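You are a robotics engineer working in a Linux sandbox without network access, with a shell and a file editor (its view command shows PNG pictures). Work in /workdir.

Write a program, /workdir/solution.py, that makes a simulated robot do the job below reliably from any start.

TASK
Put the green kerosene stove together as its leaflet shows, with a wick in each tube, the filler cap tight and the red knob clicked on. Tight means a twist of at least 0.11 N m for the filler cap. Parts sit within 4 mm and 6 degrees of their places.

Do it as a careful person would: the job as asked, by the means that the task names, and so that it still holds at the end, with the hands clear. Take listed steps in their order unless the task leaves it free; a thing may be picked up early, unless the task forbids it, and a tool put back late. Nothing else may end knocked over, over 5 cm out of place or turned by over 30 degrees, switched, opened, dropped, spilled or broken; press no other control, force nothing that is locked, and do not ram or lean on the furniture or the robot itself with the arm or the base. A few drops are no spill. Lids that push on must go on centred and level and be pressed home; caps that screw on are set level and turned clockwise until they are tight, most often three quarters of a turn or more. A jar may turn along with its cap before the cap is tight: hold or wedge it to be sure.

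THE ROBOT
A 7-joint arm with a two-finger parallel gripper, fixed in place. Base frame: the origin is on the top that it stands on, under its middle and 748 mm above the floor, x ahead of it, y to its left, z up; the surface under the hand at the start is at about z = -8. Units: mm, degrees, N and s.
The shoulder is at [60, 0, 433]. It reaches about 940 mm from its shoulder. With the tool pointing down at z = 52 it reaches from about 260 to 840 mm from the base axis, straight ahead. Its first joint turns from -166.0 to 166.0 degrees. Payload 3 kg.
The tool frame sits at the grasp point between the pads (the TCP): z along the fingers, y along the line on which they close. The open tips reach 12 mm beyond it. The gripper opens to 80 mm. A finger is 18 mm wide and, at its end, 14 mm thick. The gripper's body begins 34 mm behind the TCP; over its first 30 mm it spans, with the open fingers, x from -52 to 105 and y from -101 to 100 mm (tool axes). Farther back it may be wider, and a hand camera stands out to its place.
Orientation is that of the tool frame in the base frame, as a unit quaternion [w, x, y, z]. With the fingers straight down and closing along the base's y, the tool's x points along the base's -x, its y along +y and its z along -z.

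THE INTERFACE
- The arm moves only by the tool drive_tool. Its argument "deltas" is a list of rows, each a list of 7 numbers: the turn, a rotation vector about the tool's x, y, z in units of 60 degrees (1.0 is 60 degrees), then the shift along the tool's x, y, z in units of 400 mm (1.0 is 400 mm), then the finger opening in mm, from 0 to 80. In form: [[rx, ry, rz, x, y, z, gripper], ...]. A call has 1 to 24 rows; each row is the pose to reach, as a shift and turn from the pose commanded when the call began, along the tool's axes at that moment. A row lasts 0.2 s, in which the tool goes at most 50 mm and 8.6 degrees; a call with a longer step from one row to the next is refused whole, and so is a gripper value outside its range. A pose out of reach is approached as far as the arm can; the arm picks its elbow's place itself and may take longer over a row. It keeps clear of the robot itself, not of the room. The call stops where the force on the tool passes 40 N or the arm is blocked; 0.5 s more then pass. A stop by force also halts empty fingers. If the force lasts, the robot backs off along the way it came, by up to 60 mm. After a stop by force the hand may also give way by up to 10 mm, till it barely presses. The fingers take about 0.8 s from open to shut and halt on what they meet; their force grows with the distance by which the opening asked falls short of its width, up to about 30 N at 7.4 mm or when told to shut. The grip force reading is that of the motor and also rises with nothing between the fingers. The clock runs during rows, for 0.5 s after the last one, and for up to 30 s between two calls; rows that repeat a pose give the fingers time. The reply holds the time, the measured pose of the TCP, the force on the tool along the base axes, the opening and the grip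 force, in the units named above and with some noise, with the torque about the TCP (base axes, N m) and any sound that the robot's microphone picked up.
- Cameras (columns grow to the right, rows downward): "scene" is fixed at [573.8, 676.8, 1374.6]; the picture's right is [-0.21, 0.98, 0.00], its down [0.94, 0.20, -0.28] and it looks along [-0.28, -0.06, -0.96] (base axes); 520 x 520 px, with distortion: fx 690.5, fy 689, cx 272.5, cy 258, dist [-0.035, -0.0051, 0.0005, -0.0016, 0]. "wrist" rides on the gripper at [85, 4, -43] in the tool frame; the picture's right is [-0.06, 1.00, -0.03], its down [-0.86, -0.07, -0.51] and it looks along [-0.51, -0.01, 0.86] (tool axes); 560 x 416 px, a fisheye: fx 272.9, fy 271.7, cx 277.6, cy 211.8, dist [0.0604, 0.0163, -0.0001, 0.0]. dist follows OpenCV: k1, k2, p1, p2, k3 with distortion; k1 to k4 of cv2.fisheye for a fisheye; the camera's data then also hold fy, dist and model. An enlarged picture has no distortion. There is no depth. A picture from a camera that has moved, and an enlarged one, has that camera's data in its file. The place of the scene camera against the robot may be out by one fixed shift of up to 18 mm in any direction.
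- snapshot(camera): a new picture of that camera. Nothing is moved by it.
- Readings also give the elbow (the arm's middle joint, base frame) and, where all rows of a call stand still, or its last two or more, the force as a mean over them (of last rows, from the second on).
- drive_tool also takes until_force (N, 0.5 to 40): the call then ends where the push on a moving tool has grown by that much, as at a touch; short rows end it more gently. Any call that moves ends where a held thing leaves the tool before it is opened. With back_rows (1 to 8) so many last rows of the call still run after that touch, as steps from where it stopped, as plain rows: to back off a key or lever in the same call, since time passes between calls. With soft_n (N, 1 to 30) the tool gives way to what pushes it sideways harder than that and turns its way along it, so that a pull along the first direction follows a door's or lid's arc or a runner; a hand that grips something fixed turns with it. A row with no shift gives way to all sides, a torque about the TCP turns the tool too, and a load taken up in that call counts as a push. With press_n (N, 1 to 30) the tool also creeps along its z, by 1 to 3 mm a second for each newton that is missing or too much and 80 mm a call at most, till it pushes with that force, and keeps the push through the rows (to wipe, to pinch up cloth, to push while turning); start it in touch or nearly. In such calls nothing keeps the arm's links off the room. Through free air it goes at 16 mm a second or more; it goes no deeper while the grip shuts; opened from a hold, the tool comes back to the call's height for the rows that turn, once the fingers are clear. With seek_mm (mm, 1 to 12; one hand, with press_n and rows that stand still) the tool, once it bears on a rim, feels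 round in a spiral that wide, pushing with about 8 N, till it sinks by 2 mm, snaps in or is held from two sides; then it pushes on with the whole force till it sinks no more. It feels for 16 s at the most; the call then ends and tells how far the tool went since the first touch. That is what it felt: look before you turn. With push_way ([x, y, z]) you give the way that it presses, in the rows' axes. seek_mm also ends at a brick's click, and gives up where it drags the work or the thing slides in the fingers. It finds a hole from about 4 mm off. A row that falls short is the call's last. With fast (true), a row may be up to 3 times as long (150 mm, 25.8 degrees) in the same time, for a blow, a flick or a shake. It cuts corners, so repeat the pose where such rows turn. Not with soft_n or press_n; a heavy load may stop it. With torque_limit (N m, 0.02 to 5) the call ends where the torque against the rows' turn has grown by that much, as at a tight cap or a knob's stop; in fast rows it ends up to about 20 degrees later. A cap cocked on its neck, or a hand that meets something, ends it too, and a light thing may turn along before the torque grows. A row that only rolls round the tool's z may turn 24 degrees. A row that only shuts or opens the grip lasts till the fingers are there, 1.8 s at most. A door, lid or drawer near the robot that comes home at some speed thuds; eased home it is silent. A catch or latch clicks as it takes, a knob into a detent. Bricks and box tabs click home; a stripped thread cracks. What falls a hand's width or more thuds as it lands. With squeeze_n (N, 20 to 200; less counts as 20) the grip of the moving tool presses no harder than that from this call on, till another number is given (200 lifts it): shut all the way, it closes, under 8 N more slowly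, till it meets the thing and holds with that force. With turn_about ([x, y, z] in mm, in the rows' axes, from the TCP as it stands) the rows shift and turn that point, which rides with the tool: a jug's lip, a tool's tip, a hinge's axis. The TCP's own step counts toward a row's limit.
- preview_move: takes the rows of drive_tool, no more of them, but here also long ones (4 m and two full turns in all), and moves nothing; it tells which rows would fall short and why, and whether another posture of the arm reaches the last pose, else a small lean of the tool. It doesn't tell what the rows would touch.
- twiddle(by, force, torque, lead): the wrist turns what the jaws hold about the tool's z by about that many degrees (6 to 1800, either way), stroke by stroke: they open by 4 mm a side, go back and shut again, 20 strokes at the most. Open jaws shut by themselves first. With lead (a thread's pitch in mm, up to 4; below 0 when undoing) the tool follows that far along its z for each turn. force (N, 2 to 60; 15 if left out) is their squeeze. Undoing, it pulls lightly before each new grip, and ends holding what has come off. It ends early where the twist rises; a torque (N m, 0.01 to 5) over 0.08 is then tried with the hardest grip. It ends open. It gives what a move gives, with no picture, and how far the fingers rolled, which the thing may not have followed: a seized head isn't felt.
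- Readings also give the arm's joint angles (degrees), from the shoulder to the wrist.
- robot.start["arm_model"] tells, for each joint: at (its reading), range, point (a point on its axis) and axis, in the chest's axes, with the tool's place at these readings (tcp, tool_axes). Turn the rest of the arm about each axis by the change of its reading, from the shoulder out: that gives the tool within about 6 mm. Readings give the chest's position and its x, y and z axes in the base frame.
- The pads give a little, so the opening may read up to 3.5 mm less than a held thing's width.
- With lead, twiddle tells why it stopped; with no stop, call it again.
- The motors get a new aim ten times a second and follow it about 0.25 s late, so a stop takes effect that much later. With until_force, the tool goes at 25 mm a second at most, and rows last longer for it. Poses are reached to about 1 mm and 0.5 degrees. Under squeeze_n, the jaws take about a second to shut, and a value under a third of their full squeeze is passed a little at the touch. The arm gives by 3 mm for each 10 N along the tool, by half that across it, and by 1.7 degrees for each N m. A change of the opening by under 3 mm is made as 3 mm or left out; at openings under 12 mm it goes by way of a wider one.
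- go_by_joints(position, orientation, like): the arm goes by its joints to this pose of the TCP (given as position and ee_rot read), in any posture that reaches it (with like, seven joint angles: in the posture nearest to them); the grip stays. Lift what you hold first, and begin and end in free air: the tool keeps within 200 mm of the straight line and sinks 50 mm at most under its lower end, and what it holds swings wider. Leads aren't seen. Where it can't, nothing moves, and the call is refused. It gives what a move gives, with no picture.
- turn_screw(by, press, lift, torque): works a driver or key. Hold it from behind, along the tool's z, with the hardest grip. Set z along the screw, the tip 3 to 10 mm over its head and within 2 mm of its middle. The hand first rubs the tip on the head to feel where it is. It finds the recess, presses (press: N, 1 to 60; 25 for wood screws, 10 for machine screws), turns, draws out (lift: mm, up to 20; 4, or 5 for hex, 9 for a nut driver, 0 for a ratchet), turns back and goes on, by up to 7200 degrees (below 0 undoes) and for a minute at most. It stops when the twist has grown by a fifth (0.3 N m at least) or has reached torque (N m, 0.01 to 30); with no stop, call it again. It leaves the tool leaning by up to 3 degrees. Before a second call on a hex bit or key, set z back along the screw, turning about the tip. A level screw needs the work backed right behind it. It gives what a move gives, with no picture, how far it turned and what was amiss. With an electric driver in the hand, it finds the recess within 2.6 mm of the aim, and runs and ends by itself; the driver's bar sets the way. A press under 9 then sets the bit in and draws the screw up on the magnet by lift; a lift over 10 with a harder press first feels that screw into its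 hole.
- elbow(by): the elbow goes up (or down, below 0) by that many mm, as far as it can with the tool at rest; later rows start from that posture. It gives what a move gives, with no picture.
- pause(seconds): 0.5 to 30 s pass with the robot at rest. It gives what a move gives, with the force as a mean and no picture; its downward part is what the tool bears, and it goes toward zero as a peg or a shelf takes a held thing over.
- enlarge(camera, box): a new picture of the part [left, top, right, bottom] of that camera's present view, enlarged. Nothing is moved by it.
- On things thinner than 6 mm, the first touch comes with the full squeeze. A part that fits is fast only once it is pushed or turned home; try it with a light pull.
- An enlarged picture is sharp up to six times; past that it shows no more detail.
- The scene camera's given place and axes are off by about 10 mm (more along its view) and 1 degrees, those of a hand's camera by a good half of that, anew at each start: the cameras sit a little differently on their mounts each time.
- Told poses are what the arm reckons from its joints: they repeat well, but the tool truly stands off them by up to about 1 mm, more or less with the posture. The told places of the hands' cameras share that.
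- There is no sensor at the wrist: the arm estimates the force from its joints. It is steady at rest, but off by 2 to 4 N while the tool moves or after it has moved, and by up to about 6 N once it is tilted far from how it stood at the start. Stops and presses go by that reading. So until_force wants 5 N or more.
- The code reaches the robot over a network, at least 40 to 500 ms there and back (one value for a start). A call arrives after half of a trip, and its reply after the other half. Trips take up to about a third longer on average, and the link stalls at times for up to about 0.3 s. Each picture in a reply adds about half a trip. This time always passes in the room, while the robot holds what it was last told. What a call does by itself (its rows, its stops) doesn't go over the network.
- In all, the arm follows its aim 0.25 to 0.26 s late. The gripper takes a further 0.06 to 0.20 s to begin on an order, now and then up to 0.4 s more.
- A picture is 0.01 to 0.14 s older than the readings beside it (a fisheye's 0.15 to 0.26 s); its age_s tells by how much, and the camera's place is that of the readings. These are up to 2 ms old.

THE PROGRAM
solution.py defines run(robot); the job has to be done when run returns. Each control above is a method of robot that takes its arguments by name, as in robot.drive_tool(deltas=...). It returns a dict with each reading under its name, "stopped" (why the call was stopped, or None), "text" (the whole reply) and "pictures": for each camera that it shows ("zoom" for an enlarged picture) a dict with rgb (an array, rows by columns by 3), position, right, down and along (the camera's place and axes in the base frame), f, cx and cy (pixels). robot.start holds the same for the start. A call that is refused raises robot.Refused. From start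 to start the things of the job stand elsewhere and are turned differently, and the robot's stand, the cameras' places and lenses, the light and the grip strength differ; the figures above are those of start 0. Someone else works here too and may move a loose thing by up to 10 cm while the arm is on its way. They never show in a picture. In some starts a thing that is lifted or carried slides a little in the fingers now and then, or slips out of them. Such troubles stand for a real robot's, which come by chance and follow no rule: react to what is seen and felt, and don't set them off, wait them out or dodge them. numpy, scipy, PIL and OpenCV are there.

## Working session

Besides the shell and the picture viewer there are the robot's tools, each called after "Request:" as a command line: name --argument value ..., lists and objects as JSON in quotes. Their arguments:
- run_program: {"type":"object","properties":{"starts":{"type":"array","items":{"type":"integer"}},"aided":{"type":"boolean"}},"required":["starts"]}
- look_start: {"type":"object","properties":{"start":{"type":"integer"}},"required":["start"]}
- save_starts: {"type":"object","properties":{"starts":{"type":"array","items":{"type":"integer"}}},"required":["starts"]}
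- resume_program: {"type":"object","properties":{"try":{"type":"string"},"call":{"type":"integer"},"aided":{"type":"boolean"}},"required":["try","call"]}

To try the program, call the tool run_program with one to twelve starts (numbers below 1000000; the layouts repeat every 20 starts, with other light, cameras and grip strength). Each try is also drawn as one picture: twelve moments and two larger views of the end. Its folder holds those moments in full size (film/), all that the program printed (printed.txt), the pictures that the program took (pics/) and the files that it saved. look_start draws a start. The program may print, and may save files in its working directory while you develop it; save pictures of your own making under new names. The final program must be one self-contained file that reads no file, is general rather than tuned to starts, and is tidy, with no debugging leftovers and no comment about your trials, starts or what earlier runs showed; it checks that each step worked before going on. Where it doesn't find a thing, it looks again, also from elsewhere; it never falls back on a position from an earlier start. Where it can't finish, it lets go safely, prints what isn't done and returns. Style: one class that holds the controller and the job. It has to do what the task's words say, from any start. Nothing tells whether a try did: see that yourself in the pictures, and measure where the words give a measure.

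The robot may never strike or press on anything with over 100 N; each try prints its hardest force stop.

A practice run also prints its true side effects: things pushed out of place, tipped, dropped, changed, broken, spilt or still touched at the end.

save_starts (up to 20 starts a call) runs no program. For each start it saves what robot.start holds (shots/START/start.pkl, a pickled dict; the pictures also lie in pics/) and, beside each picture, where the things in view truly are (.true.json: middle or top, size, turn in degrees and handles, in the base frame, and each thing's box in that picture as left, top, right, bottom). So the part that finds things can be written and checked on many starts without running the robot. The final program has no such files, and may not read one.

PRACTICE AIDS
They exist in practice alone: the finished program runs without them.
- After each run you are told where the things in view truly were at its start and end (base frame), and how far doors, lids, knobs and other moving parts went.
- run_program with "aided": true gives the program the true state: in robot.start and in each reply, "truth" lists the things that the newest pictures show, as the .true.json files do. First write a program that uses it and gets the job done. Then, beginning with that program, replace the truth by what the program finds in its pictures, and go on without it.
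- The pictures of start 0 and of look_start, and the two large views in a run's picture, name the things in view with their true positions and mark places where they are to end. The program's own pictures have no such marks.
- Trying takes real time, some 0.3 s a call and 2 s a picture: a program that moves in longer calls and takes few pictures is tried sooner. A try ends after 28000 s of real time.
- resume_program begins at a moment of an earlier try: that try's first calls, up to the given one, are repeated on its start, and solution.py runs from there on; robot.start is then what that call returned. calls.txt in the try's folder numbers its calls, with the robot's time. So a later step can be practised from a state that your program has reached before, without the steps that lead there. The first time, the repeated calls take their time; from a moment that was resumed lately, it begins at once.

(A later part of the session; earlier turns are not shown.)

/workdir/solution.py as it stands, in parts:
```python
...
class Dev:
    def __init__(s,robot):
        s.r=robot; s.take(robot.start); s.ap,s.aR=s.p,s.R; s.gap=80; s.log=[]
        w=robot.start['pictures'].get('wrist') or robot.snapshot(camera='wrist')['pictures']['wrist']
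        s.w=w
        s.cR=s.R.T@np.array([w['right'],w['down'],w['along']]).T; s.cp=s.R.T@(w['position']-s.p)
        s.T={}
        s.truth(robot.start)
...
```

View /workdir/v/a.png

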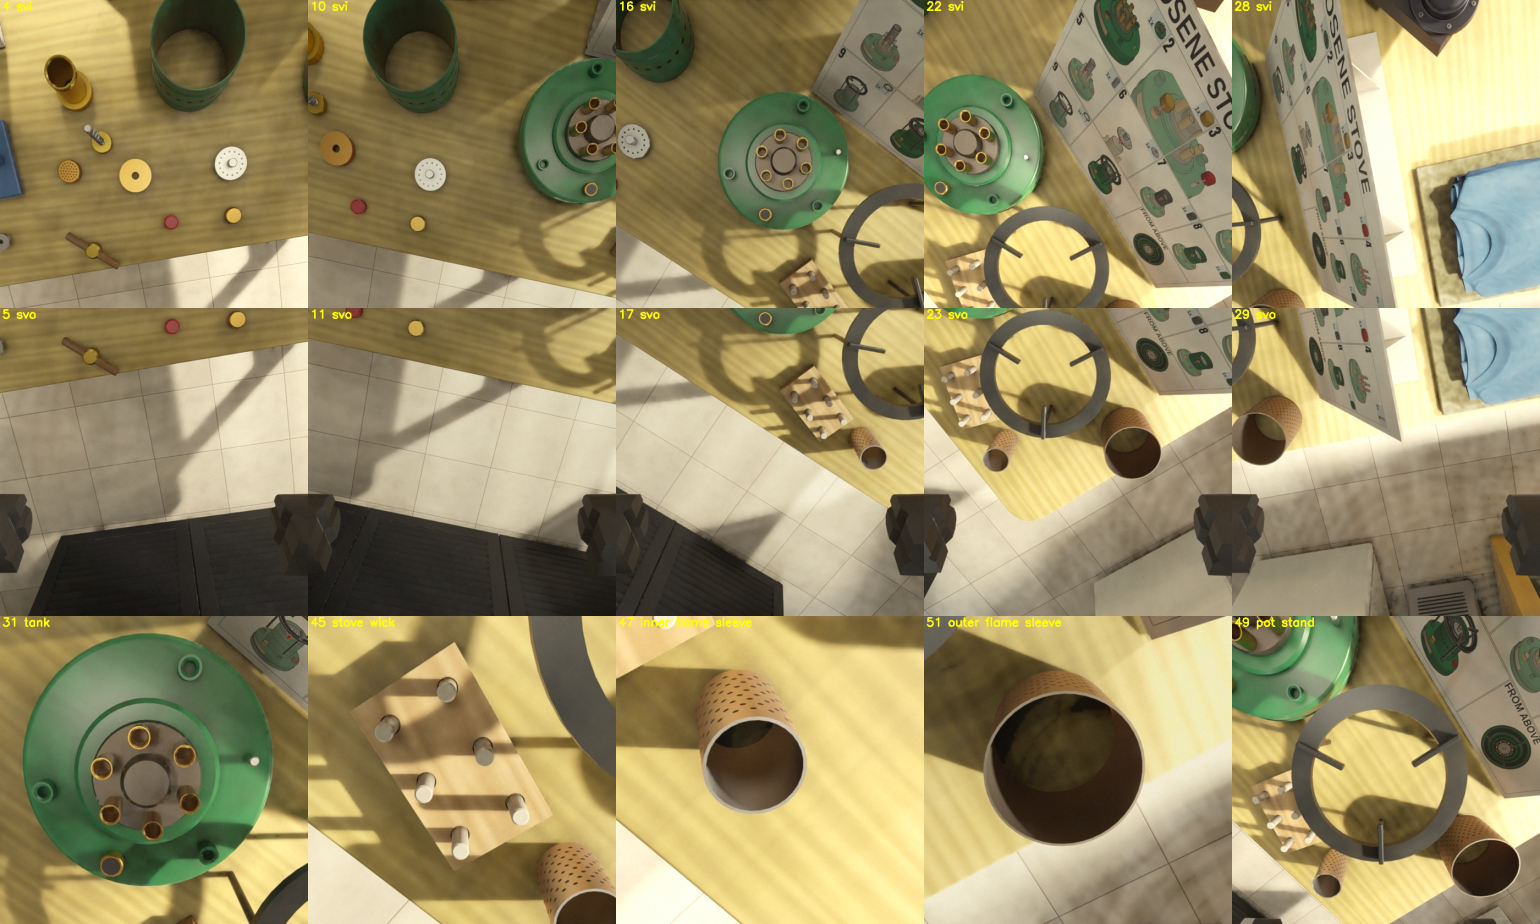

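```bash
cd /workdir
mkdir -p src; cat > src/1_head.py <<'E'
"""Puts the kerosene stove together in the leaflet's order.

Lengths are in mm and angles in degrees; a pose is a 4 x 4 matrix in the base frame.
"""
from types import SimpleNamespace

import cv2
import numpy as np
from scipy.optimize import least_squares
from scipy.spatial import cKDTree
from scipy.spatial.transform import Rotation


def polar(radius, angle):
    return radius * np.array([np.cos(np.radians(angle)), np.sin(np.radians(angle))])


def drum(radius, low, high, edges, at=(0.0, 0.0)):
    """An upright cylinder; edges names what of it shows: its (t)op, (f)oot and (s)ides."""
    return SimpleNamespace(radius=radius, low=low, high=high, edges=edges, at=np.array(at))


# The stove at its nominal size; each part's origin is the middle of its foot.
TUBES = [polar(34.43, 60 * k) for k in range(6)]
SOCKETS = [polar(88, 90 + 120 * k) for k in range(3)]
NECK = polar(86, -90)
SPINDLE = polar(86.7, 30)
HOLES = [np.array([42.0 * i, 21.0 * j]) for i in (-1, 0, 1) for j in (-1, 1)]
SHAPES = {
    "tank": [drum(107.1, 0, 56.3, "t"), drum(61.0, 60, 67.6, "t"), drum(56.9, 60, 71.5, "t"),
             drum(45.2, 72, 79.2, "t"), drum(43.0, 72, 83.5, "t"),
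             drum(20.5, 84, 98.5, "t"), drum(16.9, 84, 103.4, "t"),
             drum(10.6, 60, 72.4, "t", NECK), drum(8.24, 73, 73.65, "t", NECK),
             drum(2.93, 60, 77.7, "t", SPINDLE)]
            + [d for at in TUBES for d in (drum(7.77, 84, 115.6, "t", at), drum(5.98, 114, 114.6, "t", at))]
            + [d for at in SOCKETS for d in (drum(8.9, 60, 75.6, "t", at), drum(5.03, 73, 73.5, "t", at))],
    "cap": [drum(14.9, 0, 14.0, "tfs"), drum(12.9, 14, 16.0, "t")],
    "knob": [drum(13.2, 0, 14.0, "f"), drum(13.45, 14, 14.7, "t"), drum(10.45, 14.7, 17.8, "t")],
    "wick": [drum(5.45, 0.5, 15.0, "fs"), drum(5.3, 15, 53.2, "ts")],
    "inner": [drum(22.6, 0, 84.8, "tfs"), drum(20.9, 84, 84.8, "t")],
    "spreader": [drum(20.0, 0, 8.0, ""), drum(28.8, 8, 10.0, "t"), drum(27.95, 10, 11.8, "t"),
                 drum(7.5, 12, 26.9, "ts"), drum(6.5, 26.9, 27.85, "t")],
    "outer": [drum(47.9, 0, 100.0, "tfs"), drum(46.1, 99, 100.0, "t")],
    "shield": [drum(63.9, 0, 114.6, "tfs"), drum(62.0, 114, 114.6, "t")],
    "stand": [drum(96.55, 130, 130.0, "t"), drum(75.6, 130, 130.0, "t")]
             + [drum(4.0, 2, 100.0, "fs", at) for at in SOCKETS],
}
BARS = [(np.r_[polar(46, a) + polar(side, a + 90), 143], np.r_[polar(94, a) + polar(side, a + 90), 143])
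        for a in (90, 210, 330) for side in (-3, 3)]
HOLDER_FLOOR = 5.8


def wrap(angle):
    return (angle + 180) % 360 - 180


def unit(v):
    return v / np.maximum(np.linalg.norm(v, axis=-1, keepdims=True), 1e-9)


def bearing(v):
    return float(np.degrees(np.arctan2(v[1], v[0])))


def frame(place=(0, 0, 0), turn=(0, 0, 0)):
    """The pose at this place, turned by this rotation vector."""
    pose = np.eye(4)
    pose[:3, :3] = Rotation.from_rotvec(turn, degrees=True).as_matrix()
    pose[:3, 3] = place
    return pose


def turn_of(pose):
    return Rotation.from_matrix(pose[:3, :3]).as_rotvec(degrees=True)


def tilt_of(pose):
    return float(np.degrees(np.arccos(np.clip(pose[2, 2], -1, 1))))


def carry(pose, points):
    return np.asarray(points, float) @ pose[:3, :3].T + pose[:3, 3]


def raised(pose, by):
    return frame((0, 0, by)) @ pose


inv = np.linalg.inv
E
cat > src/2_vision.py <<'E'


# ---------------------------------------------------------------- pictures

def camera_pose(picture):
    pose = frame(picture["position"])
    axes = np.array([picture["right"], picture["down"], picture["along"]]).T
    pose[:3, :3] = Rotation.from_matrix(axes).as_matrix()
    return pose


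def make_view(picture, fix):
    """A picture with its camera's pose, put right by the mount's error."""
    told = camera_pose(picture)
    image = cv2.GaussianBlur(picture["rgb"].astype(np.float32), (0, 0), 0.8)
    return SimpleNamespace(lens=picture, image=image, told=told, pose=told @ fix,
                           clear=np.ones(image.shape[:2], np.float32))


def project(view, points):
    lens = view.lens
    local = (np.asarray(points, float) - view.pose[:3, 3]) @ view.pose[:3, :3]
    if lens.get("model") == "fisheye":
        off = np.maximum(np.linalg.norm(local[..., :2], axis=-1, keepdims=True), 1e-9)
        angle = np.arctan2(off, local[..., 2:])
        flat = local[..., :2] / off * angle * np.polyval(np.r_[lens["dist"][::-1], 1], angle ** 2)
    else:
        flat = local[..., :2] / np.maximum(local[..., 2:], 1e-3)
    return flat * [lens["f"], lens.get("fy", lens["f"])] + [lens["cx"], lens["cy"]]


def sample(image, pixels):
    """The image's values at an array of pixels; zero outside the image."""
    grid = np.clip(pixels, -9, 9999).reshape(-1, pixels.shape[-2], 2).astype(np.float32)
    return cv2.remap(image, grid, None, cv2.INTER_LINEAR).reshape(pixels.shape[:-1] + image.shape[2:])


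def slopes(image):
    """The colour gradient's structure tensor (xx, xy, yy) at each pixel."""
    gx, gy = cv2.Sobel(image, -1, 1, 0) / 8, cv2.Sobel(image, -1, 0, 1) / 8
    return np.dstack([(gx * gx).sum(2), (gx * gy).sum(2), (gy * gy).sum(2)])


def edginess(tensor, nx, ny):
    """From 0 to 1: how clearly the colour changes along this normal and not across it."""
    xx, xy, yy = tensor[..., 0], tensor[..., 1], tensor[..., 2]
    along = np.maximum(xx * (nx * nx) + xy * (2 * nx * ny) + yy * (ny * ny), 0)
    excess = np.maximum(np.sqrt(along) - 1.5 * np.sqrt(np.maximum(xx + yy - along, 0)), 0)
    return excess / (excess + 2)


def colour_at(view, pose, radius):
    """The median colour of a disc about the pose's origin."""
    disc = [np.r_[polar(radius * np.sqrt(k / 40), 137.5 * k), 0] for k in range(40)]
    return np.median(sample(view.image, project(view, carry(pose, disc))), axis=0) + 1


# ---------------------------------------------------------------- outlines

def hidden(points, eye, drums):
    """Which points lie behind one of the cylinders; a point inside a cylinder isn't hidden by it."""
    out = np.zeros(len(points), bool)
    ray = eye - points
    flat = np.maximum((ray[:, :2] ** 2).sum(1), 1e-9)
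    rise = np.where(np.abs(ray[:, 2]) < 1e-6, 1e-6, ray[:, 2])
    for d in drums:
        off = points[:, :2] - d.at
        middle = -(off * ray[:, :2]).sum(1) / flat
        spread = middle ** 2 - ((off ** 2).sum(1) - (d.radius - 0.05) ** 2) / flat
        half = np.sqrt(np.maximum(spread, 0))
        levels = np.sort([(d.low - points[:, 2]) / rise, (d.high - points[:, 2]) / rise], axis=0)
        enter, leave = np.maximum(middle - half, levels[0]), np.minimum(middle + half, levels[1])
        out |= (leave > enter + 1e-6) & (enter > -1e-6)
    return out


def outline(model, pose, view):
    """The model's edges that the view can see, as points and tangents in the model's frame."""
    eye = carry(inv(pose), view.pose[:3, 3]) / model.scale
    points, tangents, lines = [], [], list(model.lines)
    for d in model.drums:
        angles = np.linspace(0, 360, int(np.clip(2.5 * d.radius, 24, 96)), endpoint=False)
        for height in [d.high] * ("t" in d.edges) + [d.low] * ("f" in d.edges):
            points.append(np.c_[d.at + polar(d.radius, angles).T, np.full(len(angles), height)])
            tangents.append(np.c_[polar(1, angles + 90).T, np.zeros(len(angles))])
        away = np.linalg.norm(eye[:2] - d.at)
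        if "s" in d.edges and away > 1.3 * d.radius:
            for side in (-1, 1):
                at = d.at + polar(d.radius, bearing(eye[:2] - d.at) + side * np.degrees(np.arccos(d.radius / away)))
                lines.append((np.r_[at, d.low], np.r_[at, d.high]))
    for start, end in lines:
        count = int(np.clip(np.linalg.norm(np.cross(end - start, unit(eye - start))) / 2, 2, 20))
        points.append(start + np.outer((np.arange(count) + 0.5) / count, end - start))
        tangents.append(np.tile(unit(end - start), (count, 1)))
    points, tangents = np.vstack(points), np.vstack(tangents)
    seen = ~hidden(points, eye, model.drums)
    points = points * model.scale
    seen &= sample(view.clear, project(view, carry(pose, points))) > 0.99
    return points[seen], tangents[seen]


def normals(view, points, tangents):
    pixels = project(view, points)
    along = unit(project(view, points + 0.05 * tangents) - pixels)
    return pixels, np.stack([along[..., 1], -along[..., 0]], axis=-1)


def match(view, model, pose, trials, blur=0.0):
    """How well the outline, as seen at this pose, lies on edges at each of the trial poses."""
    points, tangents = outline(model, pose, view)
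    if len(points) < 12:
        return np.zeros(len(trials))
    tensor = slopes(cv2.GaussianBlur(view.image, (0, 0), blur) * np.sqrt(1 + blur) if blur else view.image)
    scores = []
    for batch in np.array_split(np.array(trials), len(trials) // 1000 + 1):
        turns = batch[:, :3, :3].transpose(0, 2, 1)
        pixels, normal = normals(view, points @ turns + batch[:, None, :3, 3], tangents @ turns)
        scores.append(edginess(sample(tensor, pixels), normal[..., 0], normal[..., 1]).mean(1))
    return np.concatenate(scores)


def find_edges(view, model, pose, reach):
    """Pairs each point of the outline with the nearest clear edge within reach (pixels)."""
    points, tangents = outline(model, pose, view)
    if not len(points):
        return SimpleNamespace(points=points, pixels=np.zeros((0, 2)), normal=np.zeros((0, 2)), weight=np.zeros(0))
    pixels, normal = normals(view, carry(pose, points), tangents @ pose[:3, :3].T)
    steps = np.arange(-reach - 1, reach + 1.1, 0.5)
    across = pixels[:, None] + normal[:, None] * steps[:, None]
    along = (normal[:, ::-1] * [-1, 1])[:, None]
    profile = sum(sample(view.image, across + k * along) for k in (-1.5, 0, 1.5)) / 3
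    slope = np.linalg.norm(profile[:, 2:] - profile[:, :-2], axis=2)
    before, here, after, steps = slope[:, :-2], slope[:, 1:-1], slope[:, 2:], steps[2:-2]
    merit = ((here >= before) & (here > after)) * here / (here + 6) * np.exp(-(steps / reach) ** 2)
    best = np.arange(len(points)), merit.argmax(1)
    bend = np.minimum(before[best] - 2 * here[best] + after[best], -1e-6)
    shift = steps[best[1]] + np.clip(0.25 * (before[best] - after[best]) / bend, -0.5, 0.5)
    weight = (merit[best] > 0) * np.clip((here[best] - 1) / 4, 0, 1)
    return SimpleNamespace(points=points, pixels=pixels + normal * shift[:, None], normal=normal, weight=weight)


def misses(view, pose, edges):
    return ((project(view, carry(pose, edges.points)) - edges.pixels) * edges.normal).sum(1)


def soft_misses(view, pose, edges):
    miss = misses(view, pose, edges)
    return edges.weight * np.sign(miss) * np.sqrt(np.log1p((miss / 0.7) ** 2))


def support(view, model, pose, within=1.2):
    """The share of the visible outline that lies on an edge."""
    edges = find_edges(view, model, pose, 2.5 * within)
    if len(edges.points) < 12:
        return 0.0
    return float(np.mean((np.abs(misses(view, pose, edges)) < within) * np.minimum(3 * edges.weight, 1)))


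def refine(views, model, pose, give, reaches=(4, 2.5, 2)):
    """Fits the pose to the edges; give is how far it may shift along and turn about its own axes."""
    give = np.array(give, float)
    change = np.zeros(6)

    def moved(x):
        return pose @ frame((x * give)[:3], (x * give)[3:])

    for reach in reaches:
        found = [(view, find_edges(view, model, moved(change), reach)) for view in views]
        change = least_squares(lambda x: np.concatenate([soft_misses(v, moved(x), e) for v, e in found] + [x]),
                               change, max_nfev=15).x
    return moved(change)


# ---------------------------------------------------------------- searching

def ground_grid(low, high, step):
    return np.dstack(np.meshgrid(np.arange(low[0], high[0], step), np.arange(low[1], high[1], step)))


def shifted(image, by):
    return cv2.warpAffine(image, np.array([[1, 0, -by[0]], [0, 1, -by[1]]], float), image.shape[1::-1])


def rim_map(views, grid, rims):
    """For each place of the grid, how well the views show level circles (radius, height) about it."""
    step = grid[0, 1, 0] - grid[0, 0, 0]
    total, count = np.zeros((2,) + grid.shape[:2], np.float32)
    for view in views:
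        for radius, height in rims:
            level = np.dstack([grid, np.full(grid.shape[:2], height)])
            rows, cols = np.nonzero(sample(view.clear, project(view, level[::8, ::8])))
            if not len(rows):
                continue
            part = np.s_[max(8 * rows.min() - 8, 0):8 * rows.max() + 9, max(8 * cols.min() - 8, 0):8 * cols.max() + 9]
            pixels = project(view, level[part])
            coarse = step * view.lens["f"] / abs(view.pose[2, 3] - height)
            image = cv2.GaussianBlur(view.image, (0, 0), 0.5 * coarse) if coarse > 1.5 else view.image
            seen = cv2.erode(np.float32(sample(view.clear, pixels) > 0.99), np.ones((3, 3)))
            tensor = slopes(sample(image, pixels)) * seen[..., None]
            for angle in np.arange(16) * 180 / 16:
                nx, ny = polar(1, angle).tolist()
                edge = edginess(tensor, nx, ny)
                for side in (-1, 1):
                    total[part] += shifted(edge, polar(side * radius / step, angle))
                    count[part] += shifted(seen, polar(side * radius / step, angle))
    return total / np.maximum(count, 32 * len(rims) * min(len(views), 1.5))


def peaks(score, grid, apart, most):
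    """The best places of a map, as (score, place), no two of them close together."""
    score, found = score.copy(), []
    for _ in range(most):
        best = np.unravel_index(score.argmax(), score.shape)
        found.append((float(score[best]), grid[best]))
        score[np.linalg.norm(grid - grid[best], axis=2) < apart] = 0
    return found


def best_pattern(score, grid, patterns):
    """Which pattern of offsets gathers the most from the map, and where: (score, index, place)."""
    step, found = grid[0, 1, 0] - grid[0, 0, 0], []
    for index, offsets in enumerate(patterns):
        total = sum(shifted(score, offset / step) for offset in offsets) / len(offsets)
        found.append((float(total.max()), index, grid[np.unravel_index(total.argmax(), total.shape)]))
    return max(found, key=lambda f: f[0])


def turned(offsets, angle):
    return np.array(offsets) @ frame(turn=(0, 0, angle))[:2, :2].T


def model_of(kind, scale):
    return SimpleNamespace(drums=SHAPES[kind], lines=BARS if kind == "stand" else [], scale=scale)


def spot_bare_tank(view, near):
    """The tank's pose and size as one view suggests them, and how well that fits."""
    grid = ground_grid(near - 100, near + 100, 0.7)
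    tubes = cv2.GaussianBlur(rim_map([view], grid, [(7.6, 108), (5.9, 107)]), (0, 0), 0.8)
    trials = [(size, angle) for size in np.arange(0.84, 1.16, 0.02) for angle in np.arange(0, 60, 1.5)]
    _, index, place = best_pattern(tubes, grid, [size * turned(TUBES, angle) for size, angle in trials])
    size, angle = trials[index]
    model = model_of("tank", size)
    poses = [refine([view], model, frame(np.r_[place, 108 - 115.6 * size], (0, 0, angle + 60 * k)),
                    (3, 3, 5, 1, 1, 2)) for k in range(6)]
    pose = max(poses, key=lambda p: support(view, model, p))
    return pose, size, support(view, model, pose)


def solve_mount(views, sightings):
    """The camera mount's error and the tank's pose and size that agree with all views."""
    edges = [find_edges(v, model_of("tank", size), pose, 2) for v, (pose, size, _) in zip(views, sightings)]
    for found, (_, size, _) in zip(edges, sightings):
        found.points = found.points / size

    def unpack(x):
        return frame(x[:3], x[3:6]), frame(x[6:9], (0, 0, x[9])), x[10] / 100

    def residuals(x):
        fix, pose, scale = unpack(x)
        out = [x[:6] / [6, 6, 6, 1, 1, 1], x[11:] / 0.08]
        for view, found, stray in zip(views, edges, x[11:].reshape(-1, 3)):
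            view.pose = frame(stray) @ view.told @ fix
            out.append(found.weight * misses(view, pose @ np.diag([scale, scale, scale, 1]), found))
        return np.concatenate(out)

    pose, size, _ = sightings[0]
    start = np.r_[np.zeros(6), pose[:3, 3], bearing(pose[:, 0]), 100 * size, np.zeros(3 * len(views))]
    result = least_squares(residuals, least_squares(residuals, start).x, loss="soft_l1", f_scale=0.5)
    return unpack(result.x) + (float(np.abs(result.x[11:]).max()),)
E
cat > dev/off.py <<'E'
import pickle,glob,sys,time,os
os.environ.setdefault('OMP_NUM_THREADS','1'); os.environ.setdefault('OPENBLAS_NUM_THREADS','1')
for f in sorted(glob.glob('/workdir/src/[0-9]*.py')): exec(compile(open(f).read(),f,'exec'))
np.set_printoptions(precision=2,suppress=True,linewidth=170)
RUNS=sorted(glob.glob('runs/011_*')+glob.glob('runs/012_*'))
NM={'cap':'filler cap','knob':'wick knob','spreader':'flame spreader','stand':'pot stand','shield':'heat shield','outer':'outer flame sleeve','inner':'inner flame sleeve','wick':'stove wick','tank':'stove tank'}
def load(r): return pickle.load(open(r+'/log.pkl','rb'))
def overlay(view,model,pose,im=None,col=(255,255,0)):
    if im is None: im=np.ascontiguousarray(view.lens['rgb'][...,::-1])
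    for u in project(view,carry(pose,outline(model,pose,view)[0])): cv2.circle(im,tuple(np.round(u*16).astype(int).tolist()),14,col,-1,cv2.LINE_AA,4)
    return im
def mont(ims,cols,out='v/a.png',s=1):
    h=max(i.shape[0] for i in ims); w=max(i.shape[1] for i in ims)
    ims=[cv2.copyMakeBorder(i,0,h-i.shape[0],0,w-i.shape[1],cv2.BORDER_CONSTANT) for i in ims]
    while len(ims)%cols: ims.append(np.zeros_like(ims[0]))
    m=np.vstack([np.hstack(ims[k:k+cols]) for k in range(0,len(ims),cols)])
    cv2.imwrite(out,cv2.resize(m,None,fx=s,fy=s,interpolation=cv2.INTER_AREA))
def pmap(f,xs):
    import multiprocessing as mp
    cv2.setNumThreads(0)
    with mp.Pool(2) as p: return p.map(f,xs,1)
E
cat > dev/t_cal.py <<'E'
from off import *
def one(r):
    t0=time.time(); D=load(r); T=D['T']['stove tank'][0]
    V=[make_view(l['pic'],np.eye(4)) for l in D['log'] if l['tag']=='tank']
    S=[spot_bare_tank(v,np.array(T['centre'][:2])+7) for v in V]
    fix,pose,s,stray=solve_mount(V,S)
    print(r[9:],np.array([x[2] for x in S]),'fix',fix[:3,3],turn_of(fix),'err',pose[:3,3]-np.r_[T['centre'][:2],T['foot_top_z'][0]],'%.1f size %.1f stray %.2f t %.0f'%(wrap(bearing(pose[:,0])-T['yaw']),216*s-T['size'][0],stray,time.time()-t0),flush=True)
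    return r,(fix,pose,s)
pickle.dump(dict(pmap(one,RUNS)),open('dev/cal.pkl','wb'))
E
python3 dev/t_cal.py
```

```text
start20 [0.88 0.89 0.9  0.88 0.87 0.89] fix [ 1.81 -3.36  5.01] [0.2  0.75 0.05] err [0.08 0.15 0.57] -0.2 size 0.5 stray 0.15 t 8
start21 [0.85 0.83 0.88 0.92 0.91 0.84] fix [1.13 1.23 3.34] [-0.26 -0.01  0.74] err [0.32 0.27 0.58] -0.2 size -0.6 stray 0.29 t 8
start22 [0.88 0.89 0.9  0.86 0.84 0.89] fix [-2.05  0.53 -7.38] [0.47 0.13 0.04] err [-0.38  1.02  0.23] -0.4 size 0.5 stray 0.34 t 8
start23 [0.87 0.87 0.89 0.89 0.89 0.86] fix [-1.34 -1.8  -7.65] [0.15 0.15 0.46] err [0.23 0.42 0.38] -0.3 size 0.6 stray 0.32 t 8
start24 [0.87 0.88 0.9  0.87 0.88 0.89] fix [-3.41 -5.42  4.2 ] [-0.34  0.18  0.18] err [-0.11  0.03 -0.02] -0.3 size -0.3 stray 0.40 t 8
start25 [0.89 0.89 0.91 0.91 0.89 0.86] fix [-1.69  0.23  3.03] [-0.12  0.17  0.08] err [-0.32 -0.26 -0.22] -0.4 size 1.0 stray 0.43 t 8
start26 [0.88 0.9  0.91 0.89 0.9  0.91] fix [-4.39 -2.51 -0.37] [ 0.09 -0.24 -0.13] err [ 0.1  -0.2   1.59] -0.2 size -0.7 stray 0.35 t 8
start27 [0.83 0.87 0.88 0.87 0.89 0.88] fix [-2.15 -1.09 -2.43] [-0.58  0.6   0.23] err [ 0.18 -0.35  0.16] -0.1 size 0.7 stray 0.24 t 8
start28 [0.9  0.88 0.91 0.91 0.87 0.9 ] fix [1.76 0.68 6.1 ] [-0.21 -0.73  0.3 ] err [-0.32  0.05  0.47] -0.0 size 0.4 stray 0.27 t 8
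start29 [0.82 0.88 0.89 0.86 0.84 0.87] fix [ 3.49 -1.23  1.31] [-0.01  0.07  0.19] err [-0.47 -0.35  0.49] 0.3 size -0.0 stray 0.25 t 8
start12 [0.85 0.84 0.86 0.9  0.92 0.84] fix [-1.4  -0.87 -2.35] [-0.3  -0.07 -0.17] err [ 0.84 -0.57 -0.  ] 0.2 size -0.7 stray 0.23 t 8
start30 [0.89 0.91 0.91 0.9  0.86 0.87] fix [ 4.48 -0.43  2.94] [-0.69  0.82  0.08] err [-0.24  0.56 -0.05] 0.4 size 0.6 stray 0.42 t 8
start31 [0.88 0.89 0.92 0.91 0.88 0.88] fix [ 0.59 -0.59 14.48] [ 0.02 -0.04  0.12] err [0.12 0.24 0.25] 0.4 size -0.5 stray 0.30 t 8
start32 [0.89 0.87 0.89 0.92 0.91 0.88] fix [-0.75  0.35  4.36] [-0.27 -0.61 -0.26] err [ 0.9   0.21 -0.22] 0.4 size -0.2 stray 0.31 t 8
start33 [0.83 0.88 0.87 0.88 0.87 0.86] fix [-6.44  4.24  0.39] [0.1  0.37 0.1 ] err [0.19 0.18 0.83] -0.0 size 0.1 stray 0.26 t 8
start34 [0.89 0.9  0.91 0.91 0.88 0.88] fix [-5.52 -3.46 -4.51] [ 0.44 -0.35 -0.02] err [ 0.25  0.32 -0.3 ] -0.1 size 0.9 stray 0.57 t 8
start35 [0.89 0.9  0.92 0.91 0.88 0.9 ] fix [ 0.74  0.73 -4.25] [-0.24  0.03  0.04] err [-0.37 -0.64  0.17] -0.3 size 0.1 stray 0.42 t 8
start36 [0.89 0.86 0.9  0.93 0.9  0.85] fix [-2.22  5.44 -3.88] [ 0.17 -0.22  0.31] err [ 0.13 -0.1  -0.02] -0.3 size -0.6 stray 0.29 t 8
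start37 [0.86 0.89 0.92 0.91 0.89 0.9 ] fix [ 1.38  2.83 -2.91] [0.24 0.08 0.25] err [0.04 0.78 0.45] 0.3 size 0.2 stray 0.32 t 8
start38 [0.89 0.88 0.9  0.91 0.87 0.89] fix [ 4.5  -3.29 -1.19] [-0.23 -0.11 -0.22] err [-0.21  0.11 -0.04] 0.5 size -0.6 stray 0.84 t 7
start5 [0.86 0.89 0.89 0.91 0.86 0.86] fix [ 1.9   1.39 -5.7 ] [-0.12  0.34 -0.15] err [ 0.17 -0.43  0.65] -0.3 size 0.1 stray 0.27 t 8
start39 [0.87 0.89 0.9  0.9  0.9  0.87] fix [ 2.3  -2.07  5.69] [-0.1  -0.21  0.34] err [ 0.89 -0.66  1.04] 0.8 size -0.0 stray 0.90 t 8
```

```bash
cd /workdir && ls && cat src/1_head.py
```

```text
dev
pics
runs
shots
solution.py
src
start0
v
"""Puts the kerosene stove together in the leaflet's order.

Lengths are in mm and angles in degrees; a pose is a 4 x 4 matrix in the base frame.
"""
from types import SimpleNamespace

import cv2
import numpy as np
from scipy.optimize import least_squares
from scipy.spatial import cKDTree
from scipy.spatial.transform import Rotation


def polar(radius, angle):
    return radius * np.array([np.cos(np.radians(angle)), np.sin(np.radians(angle))])


def drum(radius, low, high, edges, at=(0.0, 0.0)):
    """An upright cylinder; edges names what of it shows: its (t)op, (f)oot and (s)ides."""
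    return SimpleNamespace(radius=radius, low=low, high=high, edges=edges, at=np.array(at))


# The stove at its nominal size; each part's origin is the middle of its foot.
TUBES = [polar(34.43, 60 * k) for k in range(6)]
SOCKETS = [polar(88, 90 + 120 * k) for k in range(3)]
NECK = polar(86, -90)
SPINDLE = polar(86.7, 30)
HOLES = [np.array([42.0 * i, 21.0 * j]) for i in (-1, 0, 1) for j in (-1, 1)]
SHAPES = {
    "tank": [drum(107.1, 0, 56.3, "t"), drum(61.0, 60, 67.6, "t"), drum(56.9, 60, 71.5, "t"),
             drum(45.2, 72, 79.2, "t"), drum(43.0, 72, 83.5, "t"),
             drum(20.5, 84, 98.5, "t"), drum(16.9, 84, 103.4, "t"),
             drum(10.6, 60, 72.4, "t", NECK), drum(8.24, 73, 73.65, "t", NECK),
             drum(2.93, 60, 77.7, "t", SPINDLE)]
            + [d for at in TUBES for d in (drum(7.77, 84, 115.6, "t", at), drum(5.98, 114, 114.6, "t", at))]
            + [d for at in SOCKETS for d in (drum(8.9, 60, 75.6, "t", at), drum(5.03, 73, 73.5, "t", at))],
    "cap": [drum(14.9, 0, 14.0, "tfs"), drum(12.9, 14, 16.0, "t")],
    "knob": [drum(13.2, 0, 14.0, "f"), drum(13.45, 14, 14.7, "t"), drum(10.45, 14.7, 17.8, "t")],
    "wick": [drum(5.45, 0.5, 15.0, "fs"), drum(5.3, 15, 53.2, "ts")],
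    "inner": [drum(22.6, 0, 84.8, "tfs"), drum(20.9, 84, 84.8, "t")],
    "spreader": [drum(20.0, 0, 8.0, ""), drum(28.8, 8, 10.0, "t"), drum(27.95, 10, 11.8, "t"),
                 drum(7.5, 12, 26.9, "ts"), drum(6.5, 26.9, 27.85, "t")],
    "outer": [drum(47.9, 0, 100.0, "tfs"), drum(46.1, 99, 100.0, "t")],
    "shield": [drum(63.9, 0, 114.6, "tfs"), drum(62.0, 114, 114.6, "t")],
    "stand": [drum(96.55, 130, 130.0, "t"), drum(75.6, 130, 130.0, "t")]
             + [drum(4.0, 2, 100.0, "fs", at) for at in SOCKETS],
}
BARS = [(np.r_[polar(46, a) + polar(side, a + 90), 143], np.r_[polar(94, a) + polar(side, a + 90), 143])
        for a in (90, 210, 330) for side in (-3, 3)]
HOLDER_FLOOR = 5.8


def wrap(angle):
    return (angle + 180) % 360 - 180


def unit(v):
    return v / np.maximum(np.linalg.norm(v, axis=-1, keepdims=True), 1e-9)


def bearing(v):
    return float(np.degrees(np.arctan2(v[1], v[0])))


def frame(place=(0, 0, 0), turn=(0, 0, 0)):
    """The pose at this place, turned by this rotation vector."""
    pose = np.eye(4)
    pose[:3, :3] = Rotation.from_rotvec(turn, degrees=True).as_matrix()
    pose[:3, 3] = place
    return pose


def turn_of(pose):
    return Rotation.from_matrix(pose[:3, :3]).as_rotvec(degrees=True)


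def tilt_of(pose):
    return float(np.degrees(np.arccos(np.clip(pose[2, 2], -1, 1))))


def carry(pose, points):
    return np.asarray(points, float) @ pose[:3, :3].T + pose[:3, 3]


def raised(pose, by):
    return frame((0, 0, by)) @ pose


inv = np.linalg.inv
```

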